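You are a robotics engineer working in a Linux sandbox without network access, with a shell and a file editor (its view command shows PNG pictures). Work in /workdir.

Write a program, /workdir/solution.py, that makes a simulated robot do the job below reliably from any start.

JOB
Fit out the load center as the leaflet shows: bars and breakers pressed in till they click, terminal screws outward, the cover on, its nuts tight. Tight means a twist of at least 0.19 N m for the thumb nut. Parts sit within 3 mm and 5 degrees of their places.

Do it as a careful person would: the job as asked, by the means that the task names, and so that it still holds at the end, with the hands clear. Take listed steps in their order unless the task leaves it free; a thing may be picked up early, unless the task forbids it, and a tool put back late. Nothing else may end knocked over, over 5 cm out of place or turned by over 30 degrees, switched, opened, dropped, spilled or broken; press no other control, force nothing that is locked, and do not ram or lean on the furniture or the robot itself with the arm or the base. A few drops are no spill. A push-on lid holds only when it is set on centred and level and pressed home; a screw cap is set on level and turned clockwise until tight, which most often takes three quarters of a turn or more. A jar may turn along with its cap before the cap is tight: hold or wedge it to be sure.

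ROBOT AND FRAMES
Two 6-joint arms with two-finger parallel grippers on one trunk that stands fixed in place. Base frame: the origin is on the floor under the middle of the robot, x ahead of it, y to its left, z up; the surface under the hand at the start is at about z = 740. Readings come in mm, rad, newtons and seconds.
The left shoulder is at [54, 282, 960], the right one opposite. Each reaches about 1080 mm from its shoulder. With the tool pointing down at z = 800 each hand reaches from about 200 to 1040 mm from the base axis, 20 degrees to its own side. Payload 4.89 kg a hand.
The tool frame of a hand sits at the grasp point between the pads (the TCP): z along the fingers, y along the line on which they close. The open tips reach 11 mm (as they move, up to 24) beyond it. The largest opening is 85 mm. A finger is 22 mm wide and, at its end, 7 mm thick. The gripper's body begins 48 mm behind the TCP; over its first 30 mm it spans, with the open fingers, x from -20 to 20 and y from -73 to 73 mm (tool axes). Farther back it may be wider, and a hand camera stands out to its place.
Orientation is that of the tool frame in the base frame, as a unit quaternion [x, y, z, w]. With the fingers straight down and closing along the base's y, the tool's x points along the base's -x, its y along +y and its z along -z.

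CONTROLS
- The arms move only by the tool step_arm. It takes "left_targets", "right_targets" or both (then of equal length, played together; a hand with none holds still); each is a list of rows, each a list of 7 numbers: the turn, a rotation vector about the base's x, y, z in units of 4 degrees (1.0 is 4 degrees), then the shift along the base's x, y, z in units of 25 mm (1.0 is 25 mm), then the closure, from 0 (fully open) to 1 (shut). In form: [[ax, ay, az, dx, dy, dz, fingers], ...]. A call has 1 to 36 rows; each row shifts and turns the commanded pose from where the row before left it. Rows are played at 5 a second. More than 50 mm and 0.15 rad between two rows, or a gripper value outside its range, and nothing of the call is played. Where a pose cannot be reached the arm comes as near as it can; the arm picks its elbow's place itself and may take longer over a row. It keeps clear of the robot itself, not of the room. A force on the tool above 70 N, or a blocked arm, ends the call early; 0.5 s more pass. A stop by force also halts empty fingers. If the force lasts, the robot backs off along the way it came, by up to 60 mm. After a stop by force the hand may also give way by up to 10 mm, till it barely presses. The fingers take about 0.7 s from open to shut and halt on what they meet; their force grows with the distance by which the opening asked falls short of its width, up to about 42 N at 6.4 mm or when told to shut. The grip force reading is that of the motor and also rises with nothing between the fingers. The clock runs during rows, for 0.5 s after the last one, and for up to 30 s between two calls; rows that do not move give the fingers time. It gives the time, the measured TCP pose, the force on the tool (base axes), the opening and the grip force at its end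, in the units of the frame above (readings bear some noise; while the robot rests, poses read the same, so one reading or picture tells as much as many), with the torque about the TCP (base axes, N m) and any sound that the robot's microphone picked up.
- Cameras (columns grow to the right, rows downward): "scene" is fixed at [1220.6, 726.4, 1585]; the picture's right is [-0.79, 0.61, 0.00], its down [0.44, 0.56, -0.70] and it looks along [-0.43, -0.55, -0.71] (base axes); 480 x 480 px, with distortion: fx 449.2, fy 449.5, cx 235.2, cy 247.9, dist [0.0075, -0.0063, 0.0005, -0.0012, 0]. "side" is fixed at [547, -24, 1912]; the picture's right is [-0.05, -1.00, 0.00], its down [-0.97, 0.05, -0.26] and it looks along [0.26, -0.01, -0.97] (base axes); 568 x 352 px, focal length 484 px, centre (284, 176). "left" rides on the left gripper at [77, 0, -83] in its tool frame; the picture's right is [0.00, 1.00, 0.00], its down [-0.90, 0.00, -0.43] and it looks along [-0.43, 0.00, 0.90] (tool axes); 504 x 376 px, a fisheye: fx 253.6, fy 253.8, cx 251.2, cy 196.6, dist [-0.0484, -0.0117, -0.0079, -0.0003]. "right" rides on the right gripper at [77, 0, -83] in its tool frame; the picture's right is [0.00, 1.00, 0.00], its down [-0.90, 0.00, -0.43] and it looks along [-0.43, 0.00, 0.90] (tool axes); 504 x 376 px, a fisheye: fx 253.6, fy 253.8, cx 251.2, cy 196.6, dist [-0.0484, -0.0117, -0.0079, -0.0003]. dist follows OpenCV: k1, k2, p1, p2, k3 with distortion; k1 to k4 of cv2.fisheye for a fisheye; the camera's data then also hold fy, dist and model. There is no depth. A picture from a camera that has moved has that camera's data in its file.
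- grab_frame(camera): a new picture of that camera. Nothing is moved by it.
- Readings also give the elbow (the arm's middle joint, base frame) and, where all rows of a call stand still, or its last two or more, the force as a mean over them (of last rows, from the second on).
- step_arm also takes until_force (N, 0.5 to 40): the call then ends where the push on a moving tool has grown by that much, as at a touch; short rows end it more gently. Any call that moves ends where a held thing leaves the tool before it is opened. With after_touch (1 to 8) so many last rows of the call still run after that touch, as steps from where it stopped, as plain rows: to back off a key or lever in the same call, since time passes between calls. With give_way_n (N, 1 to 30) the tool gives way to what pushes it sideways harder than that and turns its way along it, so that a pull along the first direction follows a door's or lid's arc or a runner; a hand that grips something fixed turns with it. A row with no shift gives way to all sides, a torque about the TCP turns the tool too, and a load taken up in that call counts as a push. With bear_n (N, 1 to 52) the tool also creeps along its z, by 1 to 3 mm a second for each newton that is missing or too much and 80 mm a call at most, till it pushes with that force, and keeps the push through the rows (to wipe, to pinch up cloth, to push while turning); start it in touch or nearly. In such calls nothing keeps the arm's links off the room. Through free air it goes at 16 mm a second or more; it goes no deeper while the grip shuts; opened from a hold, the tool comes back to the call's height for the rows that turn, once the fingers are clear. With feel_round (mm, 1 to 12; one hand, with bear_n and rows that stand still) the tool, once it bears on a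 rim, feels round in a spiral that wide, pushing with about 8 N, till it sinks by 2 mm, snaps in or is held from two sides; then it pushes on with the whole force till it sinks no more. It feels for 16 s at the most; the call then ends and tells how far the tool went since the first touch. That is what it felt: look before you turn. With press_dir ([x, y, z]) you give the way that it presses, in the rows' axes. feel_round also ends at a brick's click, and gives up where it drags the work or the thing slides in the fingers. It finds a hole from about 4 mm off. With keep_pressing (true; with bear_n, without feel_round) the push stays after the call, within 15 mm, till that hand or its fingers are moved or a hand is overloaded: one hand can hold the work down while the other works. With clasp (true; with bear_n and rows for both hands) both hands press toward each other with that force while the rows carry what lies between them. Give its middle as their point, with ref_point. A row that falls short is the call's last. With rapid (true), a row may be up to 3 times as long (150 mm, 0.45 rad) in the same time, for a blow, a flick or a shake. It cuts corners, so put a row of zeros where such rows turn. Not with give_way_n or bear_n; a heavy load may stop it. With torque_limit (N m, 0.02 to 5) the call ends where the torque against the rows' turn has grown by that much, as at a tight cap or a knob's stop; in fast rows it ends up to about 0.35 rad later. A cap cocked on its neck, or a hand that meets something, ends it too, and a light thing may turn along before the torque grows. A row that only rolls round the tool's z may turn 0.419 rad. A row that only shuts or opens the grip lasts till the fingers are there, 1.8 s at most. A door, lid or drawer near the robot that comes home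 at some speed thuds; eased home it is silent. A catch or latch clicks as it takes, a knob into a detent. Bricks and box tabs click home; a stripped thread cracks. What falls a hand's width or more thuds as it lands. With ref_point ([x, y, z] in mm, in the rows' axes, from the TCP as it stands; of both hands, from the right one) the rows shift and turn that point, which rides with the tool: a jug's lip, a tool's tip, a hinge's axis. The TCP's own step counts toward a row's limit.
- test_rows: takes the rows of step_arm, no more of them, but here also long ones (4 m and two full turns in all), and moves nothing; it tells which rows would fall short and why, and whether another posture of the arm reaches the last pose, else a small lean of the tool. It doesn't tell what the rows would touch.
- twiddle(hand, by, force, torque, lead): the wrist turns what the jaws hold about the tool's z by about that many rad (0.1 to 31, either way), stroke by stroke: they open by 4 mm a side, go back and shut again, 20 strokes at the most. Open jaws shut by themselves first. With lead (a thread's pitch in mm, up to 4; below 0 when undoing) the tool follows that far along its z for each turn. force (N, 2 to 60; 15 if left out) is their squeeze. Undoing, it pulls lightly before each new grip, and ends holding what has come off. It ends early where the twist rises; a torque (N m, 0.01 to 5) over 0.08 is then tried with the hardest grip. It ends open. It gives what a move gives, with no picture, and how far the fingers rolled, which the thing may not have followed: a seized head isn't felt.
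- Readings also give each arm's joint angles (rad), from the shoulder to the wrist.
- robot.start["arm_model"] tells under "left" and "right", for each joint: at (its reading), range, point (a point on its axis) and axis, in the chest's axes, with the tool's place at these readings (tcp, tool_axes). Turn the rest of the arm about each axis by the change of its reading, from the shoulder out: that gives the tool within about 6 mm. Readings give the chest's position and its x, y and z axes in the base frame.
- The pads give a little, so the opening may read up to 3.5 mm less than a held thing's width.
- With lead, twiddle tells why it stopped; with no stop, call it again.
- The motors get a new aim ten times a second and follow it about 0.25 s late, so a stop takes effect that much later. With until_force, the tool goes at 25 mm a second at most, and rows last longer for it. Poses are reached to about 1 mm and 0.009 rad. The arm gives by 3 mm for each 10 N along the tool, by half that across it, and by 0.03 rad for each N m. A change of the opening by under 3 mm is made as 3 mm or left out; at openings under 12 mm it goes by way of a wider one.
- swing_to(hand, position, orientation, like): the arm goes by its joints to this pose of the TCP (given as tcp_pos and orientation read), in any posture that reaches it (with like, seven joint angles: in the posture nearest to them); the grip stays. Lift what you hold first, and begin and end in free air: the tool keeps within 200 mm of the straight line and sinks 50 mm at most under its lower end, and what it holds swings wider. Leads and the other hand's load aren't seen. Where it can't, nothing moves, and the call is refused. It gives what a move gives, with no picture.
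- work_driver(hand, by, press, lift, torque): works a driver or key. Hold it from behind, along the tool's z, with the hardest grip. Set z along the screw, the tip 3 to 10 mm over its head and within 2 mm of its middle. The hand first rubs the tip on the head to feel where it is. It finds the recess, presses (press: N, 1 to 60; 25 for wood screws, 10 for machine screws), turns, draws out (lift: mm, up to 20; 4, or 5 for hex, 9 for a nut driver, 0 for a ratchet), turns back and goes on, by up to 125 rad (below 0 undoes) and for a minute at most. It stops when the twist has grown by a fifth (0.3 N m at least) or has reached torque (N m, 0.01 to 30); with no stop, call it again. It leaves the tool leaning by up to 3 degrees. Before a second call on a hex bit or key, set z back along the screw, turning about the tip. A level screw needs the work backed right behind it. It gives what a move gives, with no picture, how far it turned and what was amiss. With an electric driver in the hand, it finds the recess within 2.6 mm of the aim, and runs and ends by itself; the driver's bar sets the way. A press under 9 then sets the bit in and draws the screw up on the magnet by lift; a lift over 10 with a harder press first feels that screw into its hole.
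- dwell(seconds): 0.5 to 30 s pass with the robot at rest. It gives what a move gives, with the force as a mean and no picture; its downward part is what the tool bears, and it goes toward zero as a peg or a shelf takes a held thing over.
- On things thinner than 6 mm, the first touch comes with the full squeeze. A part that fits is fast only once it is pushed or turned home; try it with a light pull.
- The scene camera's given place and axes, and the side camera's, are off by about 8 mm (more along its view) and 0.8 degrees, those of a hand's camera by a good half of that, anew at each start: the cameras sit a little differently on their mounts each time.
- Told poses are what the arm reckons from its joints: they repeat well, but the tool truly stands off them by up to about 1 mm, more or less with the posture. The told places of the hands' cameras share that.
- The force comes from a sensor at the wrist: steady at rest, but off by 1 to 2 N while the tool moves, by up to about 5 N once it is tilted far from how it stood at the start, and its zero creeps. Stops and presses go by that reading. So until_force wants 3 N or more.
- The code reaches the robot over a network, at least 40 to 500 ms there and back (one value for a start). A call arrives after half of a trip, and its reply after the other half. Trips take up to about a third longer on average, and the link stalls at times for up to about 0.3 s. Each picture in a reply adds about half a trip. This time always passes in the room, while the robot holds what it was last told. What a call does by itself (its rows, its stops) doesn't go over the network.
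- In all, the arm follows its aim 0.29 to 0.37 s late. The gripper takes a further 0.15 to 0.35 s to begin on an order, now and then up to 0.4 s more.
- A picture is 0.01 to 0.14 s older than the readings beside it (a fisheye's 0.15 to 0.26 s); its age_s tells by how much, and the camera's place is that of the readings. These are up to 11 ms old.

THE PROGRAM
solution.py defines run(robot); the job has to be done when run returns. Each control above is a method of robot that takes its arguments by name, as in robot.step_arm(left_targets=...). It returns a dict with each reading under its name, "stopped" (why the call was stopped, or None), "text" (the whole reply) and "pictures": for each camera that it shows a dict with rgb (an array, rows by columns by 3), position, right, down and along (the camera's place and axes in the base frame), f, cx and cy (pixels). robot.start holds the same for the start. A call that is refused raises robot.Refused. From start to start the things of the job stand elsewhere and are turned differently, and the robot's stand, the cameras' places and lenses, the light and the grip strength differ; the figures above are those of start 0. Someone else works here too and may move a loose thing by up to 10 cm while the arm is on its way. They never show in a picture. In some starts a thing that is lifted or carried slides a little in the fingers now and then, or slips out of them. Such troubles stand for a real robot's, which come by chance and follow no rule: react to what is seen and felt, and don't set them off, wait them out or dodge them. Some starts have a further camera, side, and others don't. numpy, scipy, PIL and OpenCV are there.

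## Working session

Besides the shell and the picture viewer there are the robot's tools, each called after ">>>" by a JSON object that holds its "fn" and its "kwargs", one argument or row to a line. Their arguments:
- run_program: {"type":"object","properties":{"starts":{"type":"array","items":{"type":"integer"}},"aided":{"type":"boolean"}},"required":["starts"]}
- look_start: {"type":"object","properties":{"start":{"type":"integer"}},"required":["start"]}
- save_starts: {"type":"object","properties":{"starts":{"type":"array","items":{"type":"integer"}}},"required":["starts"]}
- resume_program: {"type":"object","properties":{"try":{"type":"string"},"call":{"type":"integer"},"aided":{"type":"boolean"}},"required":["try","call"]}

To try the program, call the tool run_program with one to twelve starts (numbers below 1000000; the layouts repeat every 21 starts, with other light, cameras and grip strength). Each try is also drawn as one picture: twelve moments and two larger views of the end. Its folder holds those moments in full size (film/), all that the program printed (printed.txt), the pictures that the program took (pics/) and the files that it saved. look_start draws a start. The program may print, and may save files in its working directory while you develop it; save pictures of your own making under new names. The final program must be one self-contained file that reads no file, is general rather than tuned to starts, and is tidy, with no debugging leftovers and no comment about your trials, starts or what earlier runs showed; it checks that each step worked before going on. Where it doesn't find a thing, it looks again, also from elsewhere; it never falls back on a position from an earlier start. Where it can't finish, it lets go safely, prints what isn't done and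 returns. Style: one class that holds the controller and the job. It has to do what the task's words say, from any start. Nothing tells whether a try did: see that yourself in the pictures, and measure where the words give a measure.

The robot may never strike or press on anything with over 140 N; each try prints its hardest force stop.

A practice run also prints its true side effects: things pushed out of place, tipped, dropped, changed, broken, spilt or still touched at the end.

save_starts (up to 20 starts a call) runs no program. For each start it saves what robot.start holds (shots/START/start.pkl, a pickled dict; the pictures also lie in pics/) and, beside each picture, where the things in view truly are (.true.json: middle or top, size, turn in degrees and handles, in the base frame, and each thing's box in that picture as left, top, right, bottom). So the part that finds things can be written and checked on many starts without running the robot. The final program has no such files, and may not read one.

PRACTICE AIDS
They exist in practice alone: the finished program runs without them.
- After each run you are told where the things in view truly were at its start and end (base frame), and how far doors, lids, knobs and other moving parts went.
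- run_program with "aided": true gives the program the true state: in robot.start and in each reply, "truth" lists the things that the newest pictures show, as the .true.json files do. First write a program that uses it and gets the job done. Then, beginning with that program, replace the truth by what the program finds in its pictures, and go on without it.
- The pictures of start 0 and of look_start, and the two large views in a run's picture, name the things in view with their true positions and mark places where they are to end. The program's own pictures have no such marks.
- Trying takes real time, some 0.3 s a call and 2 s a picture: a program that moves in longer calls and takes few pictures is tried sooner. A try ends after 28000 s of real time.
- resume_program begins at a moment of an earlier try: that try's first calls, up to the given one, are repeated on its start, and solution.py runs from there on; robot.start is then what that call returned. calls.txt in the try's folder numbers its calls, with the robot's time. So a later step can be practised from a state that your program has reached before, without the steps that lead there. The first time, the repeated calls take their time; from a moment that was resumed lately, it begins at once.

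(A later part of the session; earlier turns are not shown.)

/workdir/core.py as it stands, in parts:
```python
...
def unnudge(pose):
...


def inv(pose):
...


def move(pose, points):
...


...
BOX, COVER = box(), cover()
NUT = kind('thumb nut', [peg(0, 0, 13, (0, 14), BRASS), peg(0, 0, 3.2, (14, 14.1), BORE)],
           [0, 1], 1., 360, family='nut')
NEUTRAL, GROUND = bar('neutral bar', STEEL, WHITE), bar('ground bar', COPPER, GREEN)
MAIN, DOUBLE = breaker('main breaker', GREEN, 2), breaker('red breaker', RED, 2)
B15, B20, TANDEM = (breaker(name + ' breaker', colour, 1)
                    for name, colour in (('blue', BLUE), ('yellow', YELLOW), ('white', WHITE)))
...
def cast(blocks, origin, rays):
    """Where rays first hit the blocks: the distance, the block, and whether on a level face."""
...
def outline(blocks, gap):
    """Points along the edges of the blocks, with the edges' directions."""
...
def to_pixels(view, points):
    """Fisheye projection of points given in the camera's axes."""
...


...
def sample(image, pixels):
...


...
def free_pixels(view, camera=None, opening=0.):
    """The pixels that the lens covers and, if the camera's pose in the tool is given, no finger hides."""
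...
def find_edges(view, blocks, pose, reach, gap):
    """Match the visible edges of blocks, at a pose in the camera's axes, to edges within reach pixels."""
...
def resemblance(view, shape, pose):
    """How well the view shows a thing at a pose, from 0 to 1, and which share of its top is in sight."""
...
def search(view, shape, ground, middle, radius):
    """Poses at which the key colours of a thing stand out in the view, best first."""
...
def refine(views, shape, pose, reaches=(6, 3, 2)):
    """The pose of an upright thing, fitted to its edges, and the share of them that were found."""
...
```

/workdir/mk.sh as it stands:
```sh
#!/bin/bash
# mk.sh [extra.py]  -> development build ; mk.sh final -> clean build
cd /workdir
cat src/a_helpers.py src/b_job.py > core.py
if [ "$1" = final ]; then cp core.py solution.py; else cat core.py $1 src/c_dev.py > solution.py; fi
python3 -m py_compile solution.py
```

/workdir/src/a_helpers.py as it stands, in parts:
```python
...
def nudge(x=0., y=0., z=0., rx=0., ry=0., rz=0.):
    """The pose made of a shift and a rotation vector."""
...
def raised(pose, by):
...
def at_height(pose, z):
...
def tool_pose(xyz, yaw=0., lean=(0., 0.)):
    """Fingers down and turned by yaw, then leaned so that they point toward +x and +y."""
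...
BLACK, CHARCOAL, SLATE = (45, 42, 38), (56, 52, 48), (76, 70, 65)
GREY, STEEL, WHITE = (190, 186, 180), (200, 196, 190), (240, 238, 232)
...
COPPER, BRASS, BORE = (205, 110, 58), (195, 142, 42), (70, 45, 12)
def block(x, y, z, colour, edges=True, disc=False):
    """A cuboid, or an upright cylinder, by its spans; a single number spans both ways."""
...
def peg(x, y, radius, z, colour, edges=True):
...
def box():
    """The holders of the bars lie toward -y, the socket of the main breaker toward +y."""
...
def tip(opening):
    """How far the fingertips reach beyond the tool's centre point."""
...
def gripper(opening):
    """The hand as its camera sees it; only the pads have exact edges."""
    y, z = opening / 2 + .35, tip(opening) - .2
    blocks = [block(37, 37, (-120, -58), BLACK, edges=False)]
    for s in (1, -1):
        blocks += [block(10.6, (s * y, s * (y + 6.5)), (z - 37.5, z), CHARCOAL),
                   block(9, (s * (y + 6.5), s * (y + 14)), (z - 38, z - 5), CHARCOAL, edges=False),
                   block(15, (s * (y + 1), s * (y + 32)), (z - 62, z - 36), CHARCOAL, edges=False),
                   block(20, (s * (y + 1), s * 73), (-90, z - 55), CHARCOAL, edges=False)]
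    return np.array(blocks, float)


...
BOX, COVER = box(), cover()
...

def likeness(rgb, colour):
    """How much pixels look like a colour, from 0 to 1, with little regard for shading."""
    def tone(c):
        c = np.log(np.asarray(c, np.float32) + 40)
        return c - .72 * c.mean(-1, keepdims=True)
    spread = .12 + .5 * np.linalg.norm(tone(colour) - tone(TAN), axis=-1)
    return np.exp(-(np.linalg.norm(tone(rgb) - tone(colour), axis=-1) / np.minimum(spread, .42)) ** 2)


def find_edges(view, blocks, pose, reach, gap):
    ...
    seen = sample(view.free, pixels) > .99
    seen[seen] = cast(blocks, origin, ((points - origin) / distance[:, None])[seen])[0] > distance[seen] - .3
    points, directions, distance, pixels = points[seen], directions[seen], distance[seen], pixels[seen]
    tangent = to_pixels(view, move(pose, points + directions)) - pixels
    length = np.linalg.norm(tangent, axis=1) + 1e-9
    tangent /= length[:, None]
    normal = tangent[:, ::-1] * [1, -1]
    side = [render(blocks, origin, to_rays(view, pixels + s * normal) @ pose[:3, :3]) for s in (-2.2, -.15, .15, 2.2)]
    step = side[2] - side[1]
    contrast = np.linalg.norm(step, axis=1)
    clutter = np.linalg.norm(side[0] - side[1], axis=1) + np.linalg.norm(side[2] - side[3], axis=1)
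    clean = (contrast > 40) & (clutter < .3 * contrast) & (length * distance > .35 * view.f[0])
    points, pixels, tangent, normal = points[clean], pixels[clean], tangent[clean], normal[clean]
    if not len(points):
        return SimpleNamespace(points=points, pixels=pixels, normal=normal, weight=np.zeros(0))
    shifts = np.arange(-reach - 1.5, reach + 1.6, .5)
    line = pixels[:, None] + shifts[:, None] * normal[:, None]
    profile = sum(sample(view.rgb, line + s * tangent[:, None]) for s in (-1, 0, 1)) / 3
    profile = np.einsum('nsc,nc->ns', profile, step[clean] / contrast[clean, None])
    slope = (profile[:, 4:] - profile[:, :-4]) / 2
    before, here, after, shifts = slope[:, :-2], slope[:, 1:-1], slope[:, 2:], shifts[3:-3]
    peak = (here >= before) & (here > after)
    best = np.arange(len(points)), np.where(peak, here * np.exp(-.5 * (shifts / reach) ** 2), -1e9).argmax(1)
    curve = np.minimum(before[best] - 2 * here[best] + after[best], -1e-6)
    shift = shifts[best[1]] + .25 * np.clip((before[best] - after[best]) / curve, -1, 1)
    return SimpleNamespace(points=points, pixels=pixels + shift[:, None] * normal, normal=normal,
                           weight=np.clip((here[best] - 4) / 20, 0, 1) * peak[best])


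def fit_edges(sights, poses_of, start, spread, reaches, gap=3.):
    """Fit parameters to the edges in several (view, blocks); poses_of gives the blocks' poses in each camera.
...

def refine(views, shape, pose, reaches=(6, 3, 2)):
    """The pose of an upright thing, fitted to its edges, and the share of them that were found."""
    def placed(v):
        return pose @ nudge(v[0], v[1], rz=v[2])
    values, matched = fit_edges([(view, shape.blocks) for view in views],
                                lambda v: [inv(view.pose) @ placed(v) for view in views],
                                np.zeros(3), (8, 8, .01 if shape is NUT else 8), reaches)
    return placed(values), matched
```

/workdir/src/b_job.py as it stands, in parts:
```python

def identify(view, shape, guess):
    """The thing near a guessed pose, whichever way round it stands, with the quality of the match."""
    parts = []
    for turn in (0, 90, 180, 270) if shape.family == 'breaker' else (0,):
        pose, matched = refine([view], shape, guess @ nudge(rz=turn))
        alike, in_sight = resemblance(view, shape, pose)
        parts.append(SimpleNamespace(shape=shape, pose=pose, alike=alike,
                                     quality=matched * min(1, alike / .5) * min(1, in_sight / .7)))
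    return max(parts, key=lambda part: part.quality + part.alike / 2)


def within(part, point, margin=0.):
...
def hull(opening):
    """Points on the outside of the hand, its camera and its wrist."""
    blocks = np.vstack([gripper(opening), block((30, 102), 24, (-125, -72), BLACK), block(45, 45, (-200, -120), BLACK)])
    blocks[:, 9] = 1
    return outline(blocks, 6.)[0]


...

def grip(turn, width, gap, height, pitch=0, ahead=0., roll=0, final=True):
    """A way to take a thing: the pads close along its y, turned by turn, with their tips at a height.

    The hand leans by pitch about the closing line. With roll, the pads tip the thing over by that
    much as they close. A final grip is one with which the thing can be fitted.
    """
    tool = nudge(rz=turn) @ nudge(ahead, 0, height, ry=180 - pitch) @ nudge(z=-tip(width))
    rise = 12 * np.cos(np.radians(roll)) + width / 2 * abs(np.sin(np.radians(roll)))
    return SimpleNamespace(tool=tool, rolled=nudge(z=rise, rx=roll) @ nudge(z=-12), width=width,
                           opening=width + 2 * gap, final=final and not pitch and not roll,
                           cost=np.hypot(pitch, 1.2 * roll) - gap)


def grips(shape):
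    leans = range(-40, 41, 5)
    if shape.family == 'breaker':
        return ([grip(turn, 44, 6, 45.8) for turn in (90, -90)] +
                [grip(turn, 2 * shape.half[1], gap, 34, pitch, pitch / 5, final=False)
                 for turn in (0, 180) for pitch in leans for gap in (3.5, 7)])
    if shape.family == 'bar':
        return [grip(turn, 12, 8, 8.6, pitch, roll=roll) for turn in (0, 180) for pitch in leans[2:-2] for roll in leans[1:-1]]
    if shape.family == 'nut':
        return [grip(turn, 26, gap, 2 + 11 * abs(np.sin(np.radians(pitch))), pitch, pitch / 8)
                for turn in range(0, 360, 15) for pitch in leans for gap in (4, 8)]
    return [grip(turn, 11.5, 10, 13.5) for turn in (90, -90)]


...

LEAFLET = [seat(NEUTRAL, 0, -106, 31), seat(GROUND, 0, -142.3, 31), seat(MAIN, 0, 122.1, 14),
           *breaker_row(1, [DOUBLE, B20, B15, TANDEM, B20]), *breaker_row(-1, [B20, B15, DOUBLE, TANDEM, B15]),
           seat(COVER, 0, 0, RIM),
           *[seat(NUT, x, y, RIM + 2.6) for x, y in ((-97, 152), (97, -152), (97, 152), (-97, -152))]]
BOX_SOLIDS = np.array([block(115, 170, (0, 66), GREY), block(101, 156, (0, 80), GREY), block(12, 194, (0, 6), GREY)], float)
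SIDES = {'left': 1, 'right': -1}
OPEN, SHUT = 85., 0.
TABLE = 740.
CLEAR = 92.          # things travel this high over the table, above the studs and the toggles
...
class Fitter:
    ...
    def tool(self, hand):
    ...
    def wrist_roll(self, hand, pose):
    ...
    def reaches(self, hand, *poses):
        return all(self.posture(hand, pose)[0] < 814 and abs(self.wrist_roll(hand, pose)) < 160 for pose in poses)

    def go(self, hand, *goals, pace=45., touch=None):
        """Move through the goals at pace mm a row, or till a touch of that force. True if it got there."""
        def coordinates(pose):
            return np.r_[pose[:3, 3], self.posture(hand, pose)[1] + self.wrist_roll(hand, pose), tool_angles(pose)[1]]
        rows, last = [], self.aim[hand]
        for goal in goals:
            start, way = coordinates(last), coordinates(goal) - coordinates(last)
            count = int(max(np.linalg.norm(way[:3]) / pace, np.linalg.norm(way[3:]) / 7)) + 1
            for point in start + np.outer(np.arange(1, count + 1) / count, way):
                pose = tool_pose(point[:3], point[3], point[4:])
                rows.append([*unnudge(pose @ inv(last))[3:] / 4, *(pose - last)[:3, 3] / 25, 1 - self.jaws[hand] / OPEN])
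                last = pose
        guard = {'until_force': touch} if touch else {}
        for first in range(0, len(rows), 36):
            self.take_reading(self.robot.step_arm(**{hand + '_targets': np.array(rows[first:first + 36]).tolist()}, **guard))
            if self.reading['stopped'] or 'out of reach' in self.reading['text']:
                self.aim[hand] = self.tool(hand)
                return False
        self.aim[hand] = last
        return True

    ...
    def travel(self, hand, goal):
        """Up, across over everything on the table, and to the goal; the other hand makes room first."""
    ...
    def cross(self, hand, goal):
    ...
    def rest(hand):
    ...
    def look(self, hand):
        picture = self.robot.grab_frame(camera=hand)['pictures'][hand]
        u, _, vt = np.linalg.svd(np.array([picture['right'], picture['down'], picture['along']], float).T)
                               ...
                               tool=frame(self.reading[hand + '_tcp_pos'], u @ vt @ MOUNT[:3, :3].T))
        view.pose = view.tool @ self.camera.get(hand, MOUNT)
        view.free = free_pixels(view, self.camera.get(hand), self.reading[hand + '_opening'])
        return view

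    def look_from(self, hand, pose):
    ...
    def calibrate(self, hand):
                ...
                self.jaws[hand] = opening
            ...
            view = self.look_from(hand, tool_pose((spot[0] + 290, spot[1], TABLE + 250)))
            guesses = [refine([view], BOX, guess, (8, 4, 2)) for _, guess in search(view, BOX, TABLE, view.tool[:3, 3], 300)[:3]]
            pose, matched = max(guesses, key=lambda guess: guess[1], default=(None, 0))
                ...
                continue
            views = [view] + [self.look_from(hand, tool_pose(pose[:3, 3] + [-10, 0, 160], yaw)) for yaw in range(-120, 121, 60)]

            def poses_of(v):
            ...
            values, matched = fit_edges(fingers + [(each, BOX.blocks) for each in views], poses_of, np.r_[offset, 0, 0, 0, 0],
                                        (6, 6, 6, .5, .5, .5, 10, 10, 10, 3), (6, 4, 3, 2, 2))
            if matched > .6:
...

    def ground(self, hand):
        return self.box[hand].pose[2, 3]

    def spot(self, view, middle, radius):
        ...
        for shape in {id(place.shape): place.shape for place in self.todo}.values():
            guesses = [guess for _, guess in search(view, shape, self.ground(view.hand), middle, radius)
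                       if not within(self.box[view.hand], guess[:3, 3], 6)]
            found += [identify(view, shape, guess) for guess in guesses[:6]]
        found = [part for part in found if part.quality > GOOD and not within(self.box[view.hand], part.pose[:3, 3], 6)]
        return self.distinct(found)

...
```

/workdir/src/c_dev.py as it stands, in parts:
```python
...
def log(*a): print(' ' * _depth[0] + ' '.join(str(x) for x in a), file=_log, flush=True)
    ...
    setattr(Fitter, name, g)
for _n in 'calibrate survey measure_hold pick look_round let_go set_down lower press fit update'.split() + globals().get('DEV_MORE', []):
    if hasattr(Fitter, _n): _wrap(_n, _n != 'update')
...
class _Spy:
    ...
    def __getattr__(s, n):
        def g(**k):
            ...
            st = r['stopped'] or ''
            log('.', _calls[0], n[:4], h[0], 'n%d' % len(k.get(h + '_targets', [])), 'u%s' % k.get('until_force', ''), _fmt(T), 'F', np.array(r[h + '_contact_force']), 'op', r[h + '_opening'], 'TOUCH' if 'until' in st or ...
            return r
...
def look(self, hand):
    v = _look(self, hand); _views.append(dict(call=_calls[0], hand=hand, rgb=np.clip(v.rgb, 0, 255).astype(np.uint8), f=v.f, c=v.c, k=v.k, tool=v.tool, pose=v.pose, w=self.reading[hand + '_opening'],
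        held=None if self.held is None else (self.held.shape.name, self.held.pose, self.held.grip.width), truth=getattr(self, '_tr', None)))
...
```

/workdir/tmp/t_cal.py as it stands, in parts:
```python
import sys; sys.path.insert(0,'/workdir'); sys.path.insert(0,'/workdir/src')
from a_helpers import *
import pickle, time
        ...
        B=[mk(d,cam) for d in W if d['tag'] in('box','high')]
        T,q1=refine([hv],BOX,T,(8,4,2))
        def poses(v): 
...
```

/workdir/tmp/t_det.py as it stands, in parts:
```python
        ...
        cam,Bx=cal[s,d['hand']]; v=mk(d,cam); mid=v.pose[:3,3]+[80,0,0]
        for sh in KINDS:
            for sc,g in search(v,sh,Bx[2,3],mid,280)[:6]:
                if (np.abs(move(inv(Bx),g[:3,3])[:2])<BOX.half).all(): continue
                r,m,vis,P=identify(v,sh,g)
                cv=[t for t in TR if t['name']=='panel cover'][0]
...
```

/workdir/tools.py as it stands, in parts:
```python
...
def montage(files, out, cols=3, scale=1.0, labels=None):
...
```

View /workdir/tmp/m1.png

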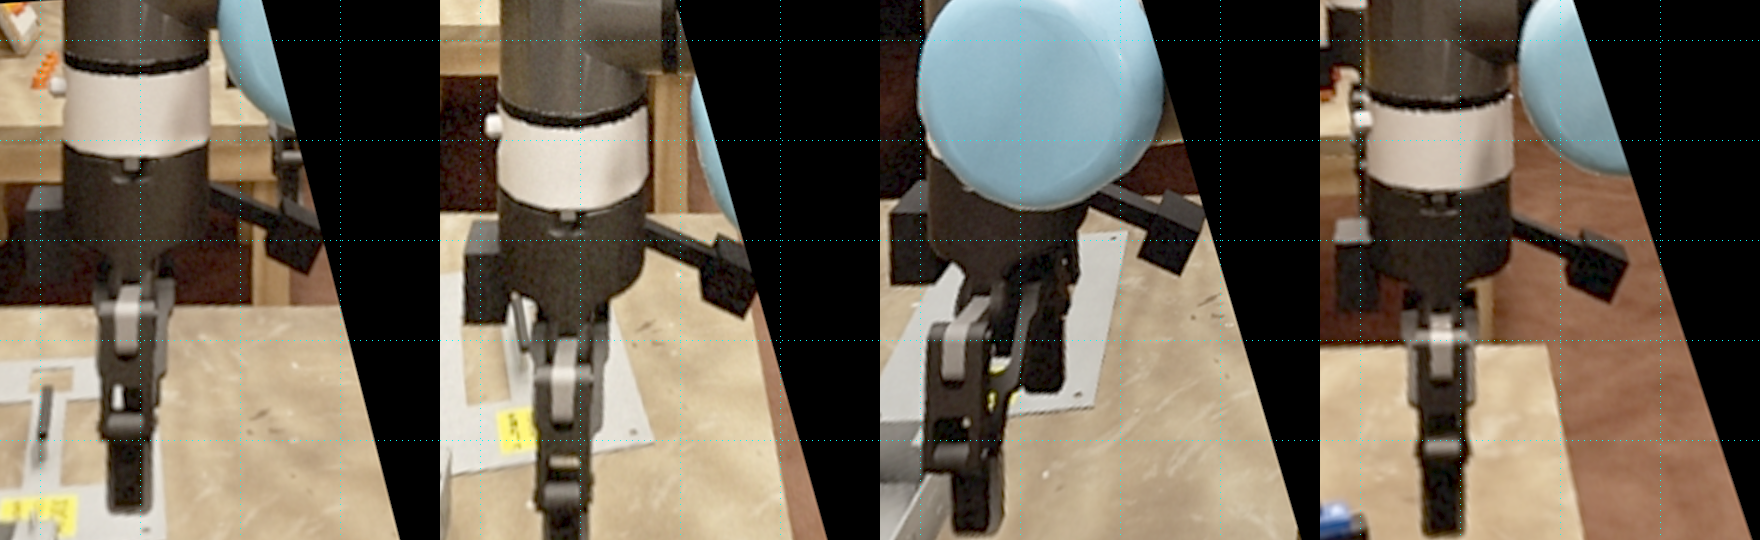

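```bash
cd /workdir && python3 - <<'E'
s=open('src/a_helpers.py').read()
s=s.replace("""    blocks = [block(37, 37, (-120, -58), BLACK, edges=False)]""","""    blocks = [block(20, 40, (-90, -48), BLACK, edges=False), block(37, 37, (-200, -82), BLACK, edges=False)]""")
open('src/a_helpers.py','w').write(s)
s=open('src/b_job.py').read()
s=s.replace("""    blocks = np.vstack([gripper(opening), block((30, 102), 24, (-125, -72), BLACK), block(45, 45, (-200, -120), BLACK)])""",
"""    blocks = np.vstack([gripper(opening), block((64, 98), 15, (-112, -76), BLACK),
                        block((37, 64), 6, (-130, -100), BLACK), block((-56, -37), 18, (-122, -76), BLACK)])""")
s=s.replace("""    rise = 12 * np.cos(np.radians(roll)) + width / 2 * abs(np.sin(np.radians(roll)))
    return SimpleNamespace(tool=tool, rolled=nudge(z=rise, rx=roll) @ nudge(z=-12), width=width,
                           opening=width + 2 * gap, final=final and not pitch and not roll,
                           cost=np.hypot(pitch, 1.2 * roll) - gap)""","""    rise = (height + 3) * np.cos(np.radians(roll)) + foot * abs(np.sin(np.radians(roll)))
    rolled = nudge(rz=turn) @ nudge(z=rise, rx=roll) @ nudge(z=-height - 3, rz=-turn)
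    return SimpleNamespace(tool=tool, rolled=rolled, width=width, opening=width + 2 * gap,
                           final=final and not pitch and not roll,
                           cost=np.hypot(pitch, roll * (1 + foot / 8)) + abs(ahead - pitch / 5) / 2 - gap)""")
s=s.replace("def grip(turn, width, gap, height, pitch=0, ahead=0., roll=0, final=True):","def grip(turn, width, gap, height, pitch=0, ahead=0., roll=0, foot=0., final=True):")
s=s.replace("""much as they close. A final""","""much as they close, on an edge that lies foot from its middle. A final""")
s=s.replace("""        return ([grip(turn, 44, 6, 45.8) for turn in (90, -90)] +
                [grip(turn, 2 * shape.half[1], gap, 34, pitch, pitch / 5, final=False)
                 for turn in (0, 180) for pitch in leans for gap in (3.5, 7)])""","""        return ([grip(turn, 44, 6, 45.8, roll=roll, foot=38) for turn in (90, -90) for roll in (0, 6, -6)] +
                [grip(turn, 2 * shape.half[1], gap, 34, pitch, pitch / 5 + ahead, final=False)
                 for turn in (0, 180) for pitch in leans for gap in (3.5, 7) for ahead in (0, 8, -8, 16, -16)])""")
s=s.replace("pitch, roll=roll) for turn in (0, 180)","pitch, roll=roll, foot=6) for turn in (0, 180)")
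s=s.replace("for turn in range(0, 360, 15) for pitch in leans for gap in (4, 8)]","for turn in range(0, 360, 10) for pitch in leans for gap in (4, 8)]")
s=s.replace("""BOX_SOLIDS = np.array([block(115, 170, (0, 66), GREY), block(101, 156, (0, 80), GREY), block(12, 194, (0, 6), GREY)], float)""",
"""BOX_SOLIDS = np.array([block(115, 170, (0, 64), GREY), block(65, 150, (0, 80), GREY), block(6, 50, (0, 99), GREY),
                       block(12, 194, (0, 6), GREY), *[peg(x, y, 13, (0, 79), GREY) for x, y in STUDS]], float)""")
s=s.replace("for x, y in ((-97, 152), (97, -152), (97, 152), (-97, -152))]]","for x, y in STUDS]]")
s=s.replace("LEAFLET = [","STUDS = (-97, 152), (97, -152), (97, 152), (-97, -152)\nLEAFLET = [")
s=s.replace("abs(self.wrist_roll(hand, pose)) < 160","abs(self.wrist_roll(hand, pose)) < 166")
open('src/b_job.py','w').write(s)
E
./mk.sh; python3 tmp/t_plan.py | grep -n NONE; python3 tmp/t_plan2.py | tail -10
```

```text
nut plans: lean by position
1120  40  --  --  --  --  --  --  --  --  --  --
1100  35  35  35  40  40  --  --  --  --  --  --
1080  30  30  30  30  35  35  40  40  --  --  --
1060  25  25  25  25  25  30  30  35  40  40  --
1040  20  20  20  20  20  25  25  30  35  35  35
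1020  15  15  15  15  20  20  20  25  25  30  30
1000  10  10  10  10  15  15  15  20  25  25  30
980   5   5   5  10  10  10  15  15  --  20  --
960   0   0   0   5   5   5  --  --  --  --  --
```

>>> {"fn": "run_program", "kwargs": {
  "starts": [1],
  "aided": true
}}

```text
start 1: the program ran to its end; ended at 462 s after 200 calls; force stops 0; side effects: none; picture: runs/009_start1/film.png
truly, at the start (base frame, mm): panel cover middle [754.0, 386.0, 759.0], turned -90.0 degrees; double breaker middle [980.0, -193.0, 773.0], turned -63.0 degrees; branch breaker middle [836.0, -302.0, 773.0], turned -90.0 degrees; branch breaker middle [731.0, -347.0, 773.0], turned -102.0 degrees; branch breaker middle [836.0, -419.0, 773.0], turned -121.0 degrees; branch breaker middle [740.0, -199.0, 773.0], turned -90.0 degrees; branch breaker middle [655.0, -430.0, 773.0], turned -85.0 degrees; branch breaker middle [853.0, -234.0, 773.0], turned -83.0 degrees; double breaker middle [956.0, -413.0, 773.0], turned -68.0 degrees; branch breaker middle [646.0, -271.0, 773.0], turned -114.0 degrees; branch breaker middle [835.0, -352.0, 773.0], turned -96.0 degrees; main breaker middle [970.0, -316.0, 773.0], turned -106.0 degrees; neutral bar middle [900.0, 246.0, 750.0], turned -7.0 degrees; ground bar middle [1076.0, 314.0, 750.0], turned 31.0 degrees; thumb nut middle [1065.0, 215.0, 747.0], turned -113.0 degrees; thumb nut middle [957.0, 334.0, 747.0], turned -122.0 degrees
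truly, at the end (base frame, mm): panel cover middle [754.0, 386.0, 759.0], turned -90.0 degrees; double breaker middle [980.0, -193.0, 773.0], turned -63.0 degrees; branch breaker middle [836.0, -302.0, 773.0], turned -90.0 degrees; branch breaker middle [731.0, -347.0, 773.0], turned -102.0 degrees; branch breaker middle [836.0, -419.0, 773.0], turned -121.0 degrees; branch breaker middle [740.0, -199.0, 773.0], turned -90.0 degrees; branch breaker middle [655.0, -430.0, 773.0], turned -85.0 degrees; branch breaker middle [853.0, -234.0, 773.0], turned -83.0 degrees; double breaker middle [956.0, -413.0, 773.0], turned -68.0 degrees; branch breaker middle [646.0, -271.0, 773.0], turned -114.0 degrees; branch breaker middle [835.0, -352.0, 773.0], turned -96.0 degrees; main breaker middle [970.0, -316.0, 773.0], turned -106.0 degrees; neutral bar middle [820.0, -106.0, 781.0], turned -90.0 degrees; ground bar middle [1076.0, 314.0, 750.0], turned 31.0 degrees; thumb nut middle [1065.0, 215.0, 747.0], turned -113.0 degrees; thumb nut middle [957.0, 334.0, 747.0], turned -122.0 degrees
Not fitted: ground bar, main breaker, red breaker, yellow breaker, blue breaker, white breaker, yellow breaker, yellow breaker, blue breaker, red breaker, white breaker, blue breaker, cover, thumb nut, thumb nut, thumb nut, thumb nut
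left 17 pics 56 cpu 88 real 333
```

```bash
cd /workdir && grep -v '^ *\. .*step' runs/009_start1/log.txt | grep -v ' look [0-9]*$' | cut -c1-330 | head -70
```

```text
calibrate t0 call 0 left
=> calibrate True
   cam [1.53, -1.36, -4.18, -0.32, -0.0, -0.23] box [819.6, -0.29, 739.57, 0.0, 0.0, 0.28]
calibrate t44 call 25 right
=> calibrate True
   cam [2.27, -1.28, -0.96, -0.08, 0.0, 0.14] box [820.59, -0.23, 742.31, 0.0, 0.0, 0.12]
fit t91 call 50 <neutral bar [   0. -106.   31.    0.] q=0.00>
 survey t91 call 50 0
     <cover [753.1 385.7 739.6   0.3] q=0.99>
     <main breaker [ 970.3 -316.4  742.3  -15.9] q=0.98>
     <blue breaker [ 645.9 -271.4  742.3  -23.8] q=0.98>
     <ground bar [1075.1  314.3  739.6  121.4] q=0.98>
     <red breaker [ 956.6 -413.1  742.3   21.8] q=0.97>
     <blue breaker [ 731.1 -347.9  742.3  -11.9] q=0.97>
     <thumb nut [976.1 230.1 739.6  -0. ] q=0.96>
     <blue breaker [ 656.7 -429.8  742.3    5.3] q=0.96>
     <white breaker [ 836.6 -419.3  742.3  -31.5] q=0.96>
     <thumb nut [957.6 333.  739.6  -0. ] q=0.95>
     <thumb nut [981.8 421.9 739.6  -0. ] q=0.95>
     <red breaker [ 980.1 -193.1  742.3   27.8] q=0.95>
     <yellow breaker [ 835.1 -352.   742.3   -5.6] q=0.93>
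     <yellow breaker [ 837.8 -301.7  742.3    1.2] q=0.91>
     <yellow breaker [ 740.5 -198.9  742.3    0.2] q=0.89>
     <white breaker [ 853.3 -234.3  742.3    6.9] q=0.89>
     <thumb nut [1065.3  215.6  739.6   -0. ] q=0.88>
     <neutral bar [900.9 246.  739.6  83.5] q=0.85>
 pick t180 call 88 <left <neutral bar [900.9 246.  739.6  83.5] q=0.85> direct=False cost=104 open=28 [900.9 246.  772.7  83.5   0.    0. ]> <neutral bar [   0. -106.   31.    0.] q=0.00>
  update t193 call 92
  => update [<neutral bar [900.2 246.2 739.6  83.3] q=0.96> <thumb nut [976.3 230.7 739.6  -0. ] q=0.89>]
 => pick True
 set_down t206 call 97
  measure_hold t210 call 98
  => measure_hold 0.9433962264150944
     seen neutral bar (array([-4.3,  0. ,  5.9,  0. , -5.1, -0.4]), np.float64(0.9433962264150944)) assumed [589.6  -1.4 832. ] [('true-assumed', array([-0.3,  0. , -1. ]), 'yaw', np.float64(-0.4), 'tilt', 0)]
  let_go t218 call 101
 => set_down True
 pick t223 call 104 <right <neutral bar [589.6  -1.4 739.6  83.3] q=1.00> direct=True cost=0 open=28 [589.6  -1.4 772.7  83.3   0.    0. ]> <neutral bar [   0. -106.   31.    0.] q=0.00>
  update t233 call 108
  => update [<neutral bar [591.3  -1.2 742.3  83.5] q=0.96>]
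 => pick True
 lower t245 call 112 <neutral bar [   0. -106.   31.    0.] q=0.00> [ 820.8 -106.2  773.3    0.1] 4 2.4
  measure_hold t249 call 113
  => measure_hold 0.6
     seen neutral bar (array([  2.2,   0.8, -11.3,   0. ,  -2.6,   0.4]), np.float64(0.6)) assumed [ 820.8 -106.2  832. ] [('true-assumed', array([-0. , -0.3,  3. ]), 'yaw', np.float64(-0.1), 'tilt', 1)]
 => lower True
 press t259 call 119 right 0
 => press True
 let_go t263 call 122
=> fit True
fit t268 call 125 <ground bar [   0.  -142.3   31.     0. ] q=0.00>
 pick t268 call 125 <left <ground bar [1075.1  314.3  739.6  121.4] q=0.98> direct=False cost=141 open=28 [1066.   323.1  770.   -61.2   23.5  -21. ]> <ground bar [   0.  -142.3   31.     0. ] q=0.00>
  update t277 call 129
  => update [<thumb nut [1064.4  215.8  739.6   -0. ] q=0.84>]
  look_round t277 call 129 left [1075.1  314.3  739.6]
   update t284 call 132
   => update [<ground bar [1076.   314.1  739.6  121.7] q=0.98> <thumb nut [956.7 333.5 739.6  -0. ] q=0.96> <thumb nut [977.  230.3 739.6  -0. ] q=0.93> <thumb nut [980.5 421.9 739.6   0. ] q=0.89> <thumb nut [1064.3  215.5  739.6   -0. ] q=0.86>]
 => pick False
 pick t284 call 132 <left <ground bar [1076.   314.1  739.6  121.7] q=0.98> direct=False cost=141 open=28 [1066.9  322.9  770.   -61.    23.5  -20.9]> <ground bar [   0.  -142.3   31.     0. ] q=0.00>
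  update t292 call 135
  => update [<thumb nut [1064.6  216.1  739.6   -0. ] q=0.88> <thumb nut [977.  230.4 739.6   0. ] q=0.74>]
  look_round t292 call 135 left [1076.   314.1  739.6]
   update t300 call 138
   => update [<ground bar [1076.1  313.8  739.6  121.7] q=0.98> <thumb nut [956.8 333.2 739.6  -0. ] q=0.96> <thumb nut [980.7 421.8 739.6   0. ] q=0.89> <thumb nut [976.8 230.1 739.6  -0. ] q=0.89> <thumb nut [1064.4  215.5  739.6   -0. ] q=0.86>]
 => pick False
 pick t300 call 138 <left <ground bar [1076.1  313.8  739.6  121.7] q=0.98> direct=False cost=141 open=28 [1067.   322.6  770.   -61.    23.6  -20.9]> <ground bar [   0.  -142.3   31.     0. ] q=0.00>
  update t308 call 141
  => update [<thumb nut [1064.5  215.8  739.6   -0. ] q=0.87>]
  look_round t308 call 141 left [1076.1  313.8  739.6]
   update t315 call 144
   => update [<ground bar [1076.1  313.9  739.6  121.6] q=0.98> <thumb nut [957.  333.2 739.6  -0. ] q=0.96> <thumb nut [977.  230.1 739.6  -0. ] q=0.90> <thumb nut [980.6 421.8 739.6  -0. ] q=0.89> <thumb nut [1064.6  215.3  739.6   -0. ] q=0.87>]
```

```bash
cd /workdir && awk '/^ *lower/{f=1} f{print; n++} n>22{exit}' runs/009_start1/log.txt | cut -c1-200
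```

```text
 lower t245 call 112 <neutral bar [   0. -106.   31.    0.] q=0.00> [ 820.8 -106.2  773.3    0.1] 4 2.4
  . 113 step r n16 u [ 820.9 -107.5  865.6    0.1    0.1   -0.5] F [ 0.  -0.3 -0.3] op 11.9 
  measure_hold t249 call 113
   . 114 look 31
  => measure_hold 0.6
     seen neutral bar (array([  2.2,   0.8, -11.3,   0. ,  -2.6,   0.4]), np.float64(0.6)) assumed [ 820.8 -106.2  832. ] [('true-assumed', array([-0. , -0.3,  3. ]), 'yaw', np.float64(-0.1), 'tilt', 
  . 115 step r n1 u [ 820.9 -107.5  865.3    0.1    0.    -0.5] F [-0.1 -0.3 -0.4] op 11.9 
  . 116 step r n2 u [ 821.6 -106.3  864.7    0.1   -0.2    0.3] F [-0.7 -0.7 -0.5] op 11.9 
  . 117 step r n2 u [ 820.4 -105.6  865.     0.1    0.2    0.1] F [-0.1  0.1 -0.6] op 11.9 
  . 118 step r n10 u5 [ 820.6 -105.7  826.3    0.1    0.2    0.1] F [ 0.4 -0.5  0.1] op 11.9 
  . 119 step r n14 u4 [ 820.2 -106.2  807.3    0.1    0.2    0. ] F [0.3 0.1 0.5] op 11.9 stopped in row 12 (right hand): the force on the tool changed by as much as was asked; the commanded pose now 
 => lower True
 press t259 call 119 right 0
  . 120 step r n1 u [ 820.4 -106.2  807.1    0.1    0.3    0. ] F [-0.5 -0.2  5.6] op 11.9 
  . 121 step r n1 u [ 820.6 -106.2  807.     0.1    0.3    0. ] F [-2.1 -1.  11.2] op 11.9 
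  . 122 step r n1 u [ 820.1 -106.1  806.     0.2    0.1   -0.1] F [-2.9 -0.9 14.9] op 11.9  heard: snap
 => press True
 let_go t263 call 122
  . 123 step r n1 u [ 820.1 -106.1  806.     0.1    0.1   -0.1] F [-3.8 -1.6 15. ] op 11.9 
  . 124 step r n1 u [ 820.1 -106.1  806.     0.1    0.1   -0.1] F [ 0.1 -0.2  0.6] op 28.0 
  . 125 step r n4 u [ 820.2 -106.1  853.8    0.1    0.1   -0.1] F [ 0.2 -0.5  0.3] op 28.0 
=> fit True
fit t268 call 125 <ground bar [   0.  -142.3   31.     0. ] q=0.00>
```

```bash
cd /workdir && cat > vw.py <<'E'
"""vw.py run_dir n n n ... : montage of the program's views (with the held model drawn)"""
import sys,pickle; from core import *
from tools import montage
KINDS={k.name:k for k in (NEUTRAL,GROUND,MAIN,DOUBLE,B15,B20,TANDEM,COVER,NUT)}
def load(d):
    D=pickle.load(open(d+'/views.pkl','rb')); return D
def view(D,n):
    d=D['views'][n]; v=SimpleNamespace(**d); v.rgb=v.rgb.astype(np.float32); v.cam=D['camera'][v.hand]; v.pose=v.tool@v.cam; v.free=free_pixels(v,v.cam,v.w); return v
def draw(v,items=(),s=1.):
    im=cv2.resize(v.rgb.astype(np.uint8),None,fx=s,fy=s,interpolation=cv2.INTER_CUBIC)
    for blocks,M,col in items:
        P=outline(blocks,1.5)[0]; o=inv(M)[:3,3]; L=np.linalg.norm(P-o,axis=1); ok=cast(blocks,o,(P-o)/L[:,None])[0]>L-.3
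        for p in ((to_pixels(v,move(M,P[ok]))+.5)*s).astype(int):
            if 0<=p[0]<im.shape[1] and 0<=p[1]<im.shape[0]: im[p[1],p[0]]=col
    return im[::-1,::-1,::-1].copy()
if __name__=='__main__':
    D=load(sys.argv[1]); ns=[int(x) for x in sys.argv[2:]]; ims=[]
    for n in ns:
        v=view(D,n); ims.append(draw(v,[(KINDS[v.held[0]].blocks,inv(v.cam)@v.held[1],(0,255,255))] if v.held else ()))
    montage(ims,'tmp/m1.png',min(3,len(ns)),labels=ns)
E
python3 vw.py runs/009_start1 29 31 32; grep -m1 -o 'stopped in row.*' runs/009_start1/log.txt
```

```text
stopped in row 11 (left hand): the force on the tool changed by as much as was asked; the commanded pose now lies on the row's line, as far along as the tool got
```

View /workdir/tmp/m1.png

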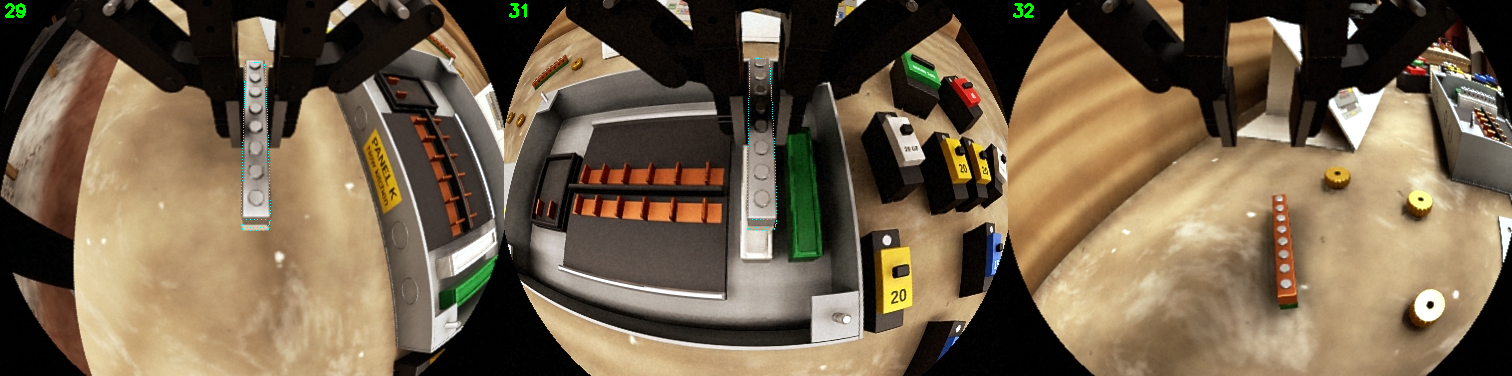

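```bash
cd /workdir && cat > tmp/d1.py <<'E'
import sys; sys.path.insert(0,'/workdir')
from vw import *
np.set_printoptions(precision=1,suppress=True)
D=load('runs/009_start1'); v=view(D,32)
for sc,g in search(v,GROUND,739.6,np.array([1075,314,0]),130):
    P,m=refine([v],GROUND,g); print(round(sc,2),unnudge(g),unnudge(P),m,resemblance(v,GROUND,P))
P=nudge(1076,314,739.6,rz=121.6); M=inv(v.pose)@P
e=find_edges(v,GROUND.blocks,M,2,3.); print(len(e.weight),e.weight.round(1)); print(((to_pixels(v,move(M,e.points))-e.pixels)*e.normal).sum(1))
print(sample(v.rgb,to_pixels(v,move(M,[[0,y,19] for y in np.arange(-10,11,2.)]))).T)
print(sample(v.rgb,to_pixels(v,move(inv(v.pose),[[957+y,333,754] for y in np.arange(-16,17,3.)]))).T)
E
python3 tmp/d1.py
```

```text
0.32 [1071.   320.   739.6    0.     0.   120. ] [1072.9  319.   739.6    0.     0.   120.8] 0.5454545454545454 (np.float32(0.25524044), np.float64(1.0))
61 [1.  1.  1.  1.  1.  1.  0.6 0.5 0.5 0.4 0.4 0.3 0.2 0.2 0.1 0.1 0.3 0.2
 0.2 0.2 0.2 0.2 0.2 0.4 0.4 0.3 0.2 0.1 0.1 0.1 0.1 0.3 1.  1.  1.  1.
 1.  1.  1.  1.  1.  1.  1.  1.  1.  0.3 0.  0.  1.  1.  1.  1.  1.  1.
 1.  1.  1.  1.  1.  1.  1. ]
[-1.3 -1.2 -1.1 -1.  -0.9 -0.9 -0.8 -0.4 -0.2 -0.   0.1  0.4  0.5  0.7
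  0.7  1.1  0.2  0.9  0.4  0.5  0.4  0.6  1.   0.2  0.1 -0.1 -0.3  0.5
  0.1  0.2  0.   0.1 -1.3 -0.9 -1.  -1.2 -0.9 -1.1 -0.8 -0.5 -0.3 -0.1
  0.2  0.9  1.   0.7 -0.1 -0.2 -1.1 -0.9 -1.1 -1.3 -0.9  0.1  0.3  0.1
 -1.1 -0.8 -0.5  1.3  0.8]
[[ 71.3  65.4  69.5 135.6 140.6 168.1 171.6 155.8 183.3 110.1 115.7]
 [ 56.2  52.   42.1  63.3  73.  121.3 119.6  73.8  98.6  79.7  94.9]
 [ 39.8  34.7  22.7  28.2  41.9  98.5  96.3  34.9  57.5  53.9  70.9]]
[[160.4 169.4 255.  255.  254.6  24.6  58.  255.  255.  255.  116.9]
 [130.9 144.  255.  255.  255.    4.5  46.5 255.  255.  255.   82.8]
 [ 97.5  90.4 231.7 242.5 234.8   0.   24.2 255.  255.  255.   50.8]]
```

```bash
cd /workdir && python3 - <<'E'
s=open('src/a_helpers.py').read()
s=s.replace('''def likeness(rgb, colour):
    """How much pixels look like a colour, from 0 to 1, with little regard for shading."""
    def tone(c):
        c = np.log(np.asarray(c, np.float32) + 40)
        return c - .72 * c.mean(-1, keepdims=True)
''','''def tone(rgb):
    """Colours on a scale on which hue counts for much and shading for little."""
    rgb = np.log(np.asarray(rgb, np.float32) + 40)
    return rgb - .72 * rgb.mean(-1, keepdims=True)


def likeness(rgb, colour):
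    """How much pixels look like a colour, from 0 to 1."""
''')
s=s.replace('''    profile = np.einsum('nsc,nc->ns', profile, step[clean] / contrast[clean, None])
    slope = (profile[:, 4:] - profile[:, :-4]) / 2
''','''    change, expected = tone(profile[:, 4:]) - tone(profile[:, :-4]), (tone(side[2]) - tone(side[1]))[clean, None]
    agreement = (change * expected).sum(-1) / (np.linalg.norm(change, axis=-1) * np.linalg.norm(expected, axis=-1) + 1e-9)
    slope = np.linalg.norm(profile[:, 4:] - profile[:, :-4], axis=-1) / 2 * np.clip(.5 + agreement, 0, 1)
''')
s=s.replace('''    step = side[2] - side[1]
    contrast = np.linalg.norm(step, axis=1)
''','''    contrast = np.linalg.norm(side[2] - side[1], axis=1)
''')
s=s.replace("np.clip((here[best] - 4) / 20, 0, 1)","np.clip((here[best] - 6) / 20, 0, 1)")
s=s.replace('''def refine(views, shape, pose, reaches=(6, 3, 2)):
    """The pose of an upright thing, fitted to its edges, and the share of them that were found."""
    def placed(v):
        return pose @ nudge(v[0], v[1], rz=v[2])
    values, matched = fit_edges([(view, shape.blocks) for view in views],
                                lambda v: [inv(view.pose) @ placed(v) for view in views],
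                                np.zeros(3), (8, 8, .01 if shape is NUT else 8), reaches)
    return placed(values), matched''','''def refine(view, shape, pose, leeway=6.):
    """The pose of an upright thing, fitted to edges within leeway mm, and the share of them that were found."""
    def placed(v):
        return pose @ nudge(v[0], v[1], rz=v[2])
    reach = max(5, leeway * view.f[0] / np.linalg.norm(move(pose, (0, 0, shape.top)) - view.pose[:3, 3]))
    values, matched = fit_edges([(view, shape.blocks)], lambda v: [inv(view.pose) @ placed(v)], np.zeros(3),
                                (8, 8, .01 if shape is NUT else 8), np.geomspace(reach, 2, 4), min(3, shape.half.min() / 3))
    return placed(values), matched


def without_glare(view, shape):
    """The view with the white glare that the flat top of a nut can throw put back to its colour."""
    if shape is not NUT:
        return view
    return SimpleNamespace(**{**vars(view), 'rgb': np.where(view.glare[..., None], np.float32(BRASS), view.rgb)})''')
open('src/a_helpers.py','w').write(s)
s=open('src/b_job.py').read()
s=s.replace("refine([view], shape, guess @ nudge(rz=turn))","refine(view, shape, guess @ start)")
s=s.replace("""    for turn in (0, 90, 180, 270) if shape.family == 'breaker' else (0,):
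""","""    starts = {'breaker': [nudge(rz=turn) for turn in (0, 90, 180, 270)], 'bar': [nudge(x) for x in (0, 7, -7)]}
    for start in starts.get(shape.family, [nudge()]):
""")
s=s.replace("refine([view], BOX, guess, (8, 4, 2))","refine(view, BOX, guess, 10)")
s=s.replace("""        view.pose = view.tool @""","""        view.glare = cv2.dilate(np.uint8(picture['rgb'][..., 1] > 240), np.ones((2, 2), np.uint8)) > 0
        view.pose = view.tool @""")
s=s.replace("""            guesses = [guess for _, guess in search(view, shape, self.ground(view.hand), middle, radius)
                       if not within(self.box[view.hand], guess[:3, 3], 6)]
            found += [identify(view, shape, guess) for guess in guesses[:6]]
""","""            plain, ground = without_glare(view, shape), self.ground(view.hand)
            guesses = [guess for _, guess in search(plain, shape, ground, middle, radius)
                       if not within(self.box[view.hand], guess[:3, 3], 6)][:6]
            guesses += [at_height(part.pose, ground) for part in self.loose
                        if part.shape is shape and np.linalg.norm((part.pose[:3, 3] - middle)[:2]) < 30]
            found += [identify(plain, shape, guess) for guess in guesses]
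""")
s=s.replace("""            if self.reading['stopped'] or 'out of reach' in self.reading['text']:
                self.aim[hand] = self.tool(hand)
""","""            if self.reading['stopped'] or 'out of reach' in self.reading['text']:
                touched = "on the row's line" in (self.reading['stopped'] or '')
                self.aim[hand] = at_height(last, self.tool(hand)[2, 3]) if touched else self.tool(hand)
""")
s=s.replace("""            views = [view] + [self.look_from(hand, tool_pose(pose[:3, 3] + [-10, 0, 160], yaw)) for yaw in range(-120, 121, 60)]
""","""            views = [view] + [self.look_from(hand, tool_pose(pose[:3, 3] + [-10, 0, 160], yaw)) for yaw in (120, 60, -120, -60, 0)]
            pose = at_height(pose, self.feel_height(hand, move(pose, (-52, 0, PLATE))) - PLATE)
""")
s=s.replace("(6, 6, 6, .5, .5, .5, 10, 10, 10, 3)","(6, 6, 6, .5, .5, .5, 10, 10, .02, 3)")
s=s.replace('''    def ground(self, hand):''','''    def feel_height(self, hand, point):
        """The height of the surface near a point, by a light touch with the fingertips."""
        self.jaws[hand] = 20.
        tool = tool_pose(point + [0, 0, tip(20)])
        self.travel(hand, raised(tool, 25))
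        self.go(hand, raised(tool, -20), pace=2, touch=3)
        self.go(hand, raised(self.aim[hand], -1.5))
        height = self.tool(hand)[2, 3] - tip(self.reading[hand + '_opening'])
        self.go(hand, raised(tool, 25))
        return height

    def ground(self, hand):''')
s=s.replace("OPEN, SHUT = 85., 0.","OPEN, SHUT = 85., 0.\nPLATE = 13.4")
open('src/b_job.py','w').write(s)
s=open('src/c_dev.py').read()
s=s.replace("f=v.f, c=v.c,","glare=v.glare, f=v.f, c=v.c,").replace("'until' in st or 'grown' in st and 'push' in st","'as much as was asked' in st").replace("'calibrate survey","'feel_height calibrate survey")
open('src/c_dev.py','w').write(s)
s=open('tmp/t_cal.py').read()
s=s.replace("refine([hv],BOX,T,(8,4,2))","refine(hv,BOX,T,10)").replace("    v.free=free_pixels","    v.glare=cv2.dilate(np.uint8(p['rgb'][...,1]>240),np.ones((2,2),np.uint8))>0\n    v.free=free_pixels").replace("from a_helpers import *","from core import *")
open('tmp/t_cal.py','w').write(s)
s=open('tmp/t_det.py').read()
a=s.index("def identify"); b=s.index("if __name__")
s=s[:a]+'''import core
def identify(v,shape,guess):
    p=core.identify(v,shape,guess); r,vis=resemblance(v,shape,p.pose); return r,p.quality,vis,p.pose
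'''+s[b:]
s=s.replace("for sh in KINDS:\n","v0=v\n        for sh in KINDS:\n            v=without_glare(v0,sh)\n").replace("<BOX.half).all()","<BOX.half+6).all()")
open('tmp/t_det.py','w').write(s)
E
cat > tmp/e_noise.py <<'E'

def DEV_RUN(f):
    f.cross('right', f.rest('right')); h = 'left'; rng = np.random.default_rng(0)
    def err(tag): print(tag, unnudge(f.tool(h) @ inv(f.aim[h]))[3:].round(2).tolist(), (f.tool(h) - f.aim[h])[:3, 3].round(1).tolist())
    T = tool_pose((820, 0, 900), -90)
    for k in range(3):
        f.go(h, tool_pose((700, 300, 900), -90 + 20 * k)); f.go(h, T); err('far')
        f.go(h, T); err('  still')
        for i in range(3): f.go(h, raised(f.aim[h], -4)); err('  dn4')
        f.go(h, raised(f.aim[h], -20), pace=2, touch=5); err('  dn20')
        for i in range(2): f.go(h, f.aim[h] @ nudge(rz=.5)); err('  yaw')
E
./mk.sh tmp/e_noise.py; python3 tmp/t_cal.py | awk '{print $1,$2,$3,$4,$5,$(NF-5),$(NF-4),$(NF-3),$(NF-2),$(NF-1)}' | paste - - ; python3 tmp/t_det.py; python3 tmp/t_rep.py
```

```text
1 l 0.93 0.82 0.82 [819.57 -0.45 739.82 0.1 ]	1 r 0.93 0.83 0.84 0.3] [820.68 -0.09 742.12 0.15]
2 l 0.93 0.85 0.83 0.1] [819.84 -0.88 740.36 0.09]	2 r 0.93 0.83 0.83 0.4] [819.71 -0.45 740.95 -0.11]
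3 l 0.93 0.77 0.82 0.4] [819.69 -0.16 740.73 0.06]	3 r 0.93 0.83 0.84 [819.8 0.33 740.97 0.1 ]
4 l 0.93 0.76 0.84 0.2] [820.35 -0.07 741.21 0.07]	4 r 0.93 0.84 0.82 0.1] [819.94 0.13 740.43 0.13]
5 l 0.93 0.75 0.78 0.4] [820.14 -0.33 740.88 0.18]	5 r 0.93 0.79 0.80 0.4] [820.09 -0.43 740.78 -0.05]
6 l 0.93 0.74 0.82 0.2] [819.67 -0.19 740.38 0.26]	6 r 0.93 0.83 0.85 0.1] [819.34 0.13 740.83 -0.03]
7 l 0.87 0.83 0.81 0.3] [819.36 -0.64 740.38 0.07]	7 r 0.86 0.79 0.78 0.3] [820.25 -0.09 740.4 -0.17]
8 l 0.88 0.84 0.80 0.3] [819.71 -0.3 740.33 -0.11]	8 r 0.87 0.82 0.83 0.7] [820.36 0.28 741.28 0.36]
9 l 0.93 0.81 0.83 [820.05 -0.72 740.79 -0. ]	9 r 0.93 0.83 0.85 0.1] [819.67 0.04 741.07 0.19]
10 l 0.93 0.83 0.83 0.2] [819.98 -0.33 740.2 0.29]	10 r 0.93 0.81 0.81 0.1] [819.26 0.7 740.61 -0.01]
1 34; 2 38; 3 37; 4 39; 5 36; 6 33; 7 32; 8 32; 9 33; 10 36; blue breaker 84 [[0.9, 0.4], [1.7, 0.9], [2.9, 1.9]]
cover 23 [[0.6, 0.3], [1.4, 0.7], [1.9, 0.8]]
ground bar 18 [[0.6, 0.4], [1.6, 0.9], [1.8, 1.2]]
main breaker 14 [[0.9, 0.2], [1.4, 0.6], [1.5, 1.4]]
neutral bar 28 [[1.1, 0.3], [2.0, 0.5], [2.8, 0.7]]
red breaker 23 [[0.9, 0.3], [1.3, 0.9], [4.8, 1.2]]
thumb nut 39 [[1.0, 17.0], [1.9, 31.0], [2.2, 32.0]]
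white breaker 55 [[0.9, 0.4], [2.4, 1.0], [3.8, 2.1]]
yellow breaker 93 [[0.9, 0.4], [1.9, 1.1], [2.8, 2.6]]
```

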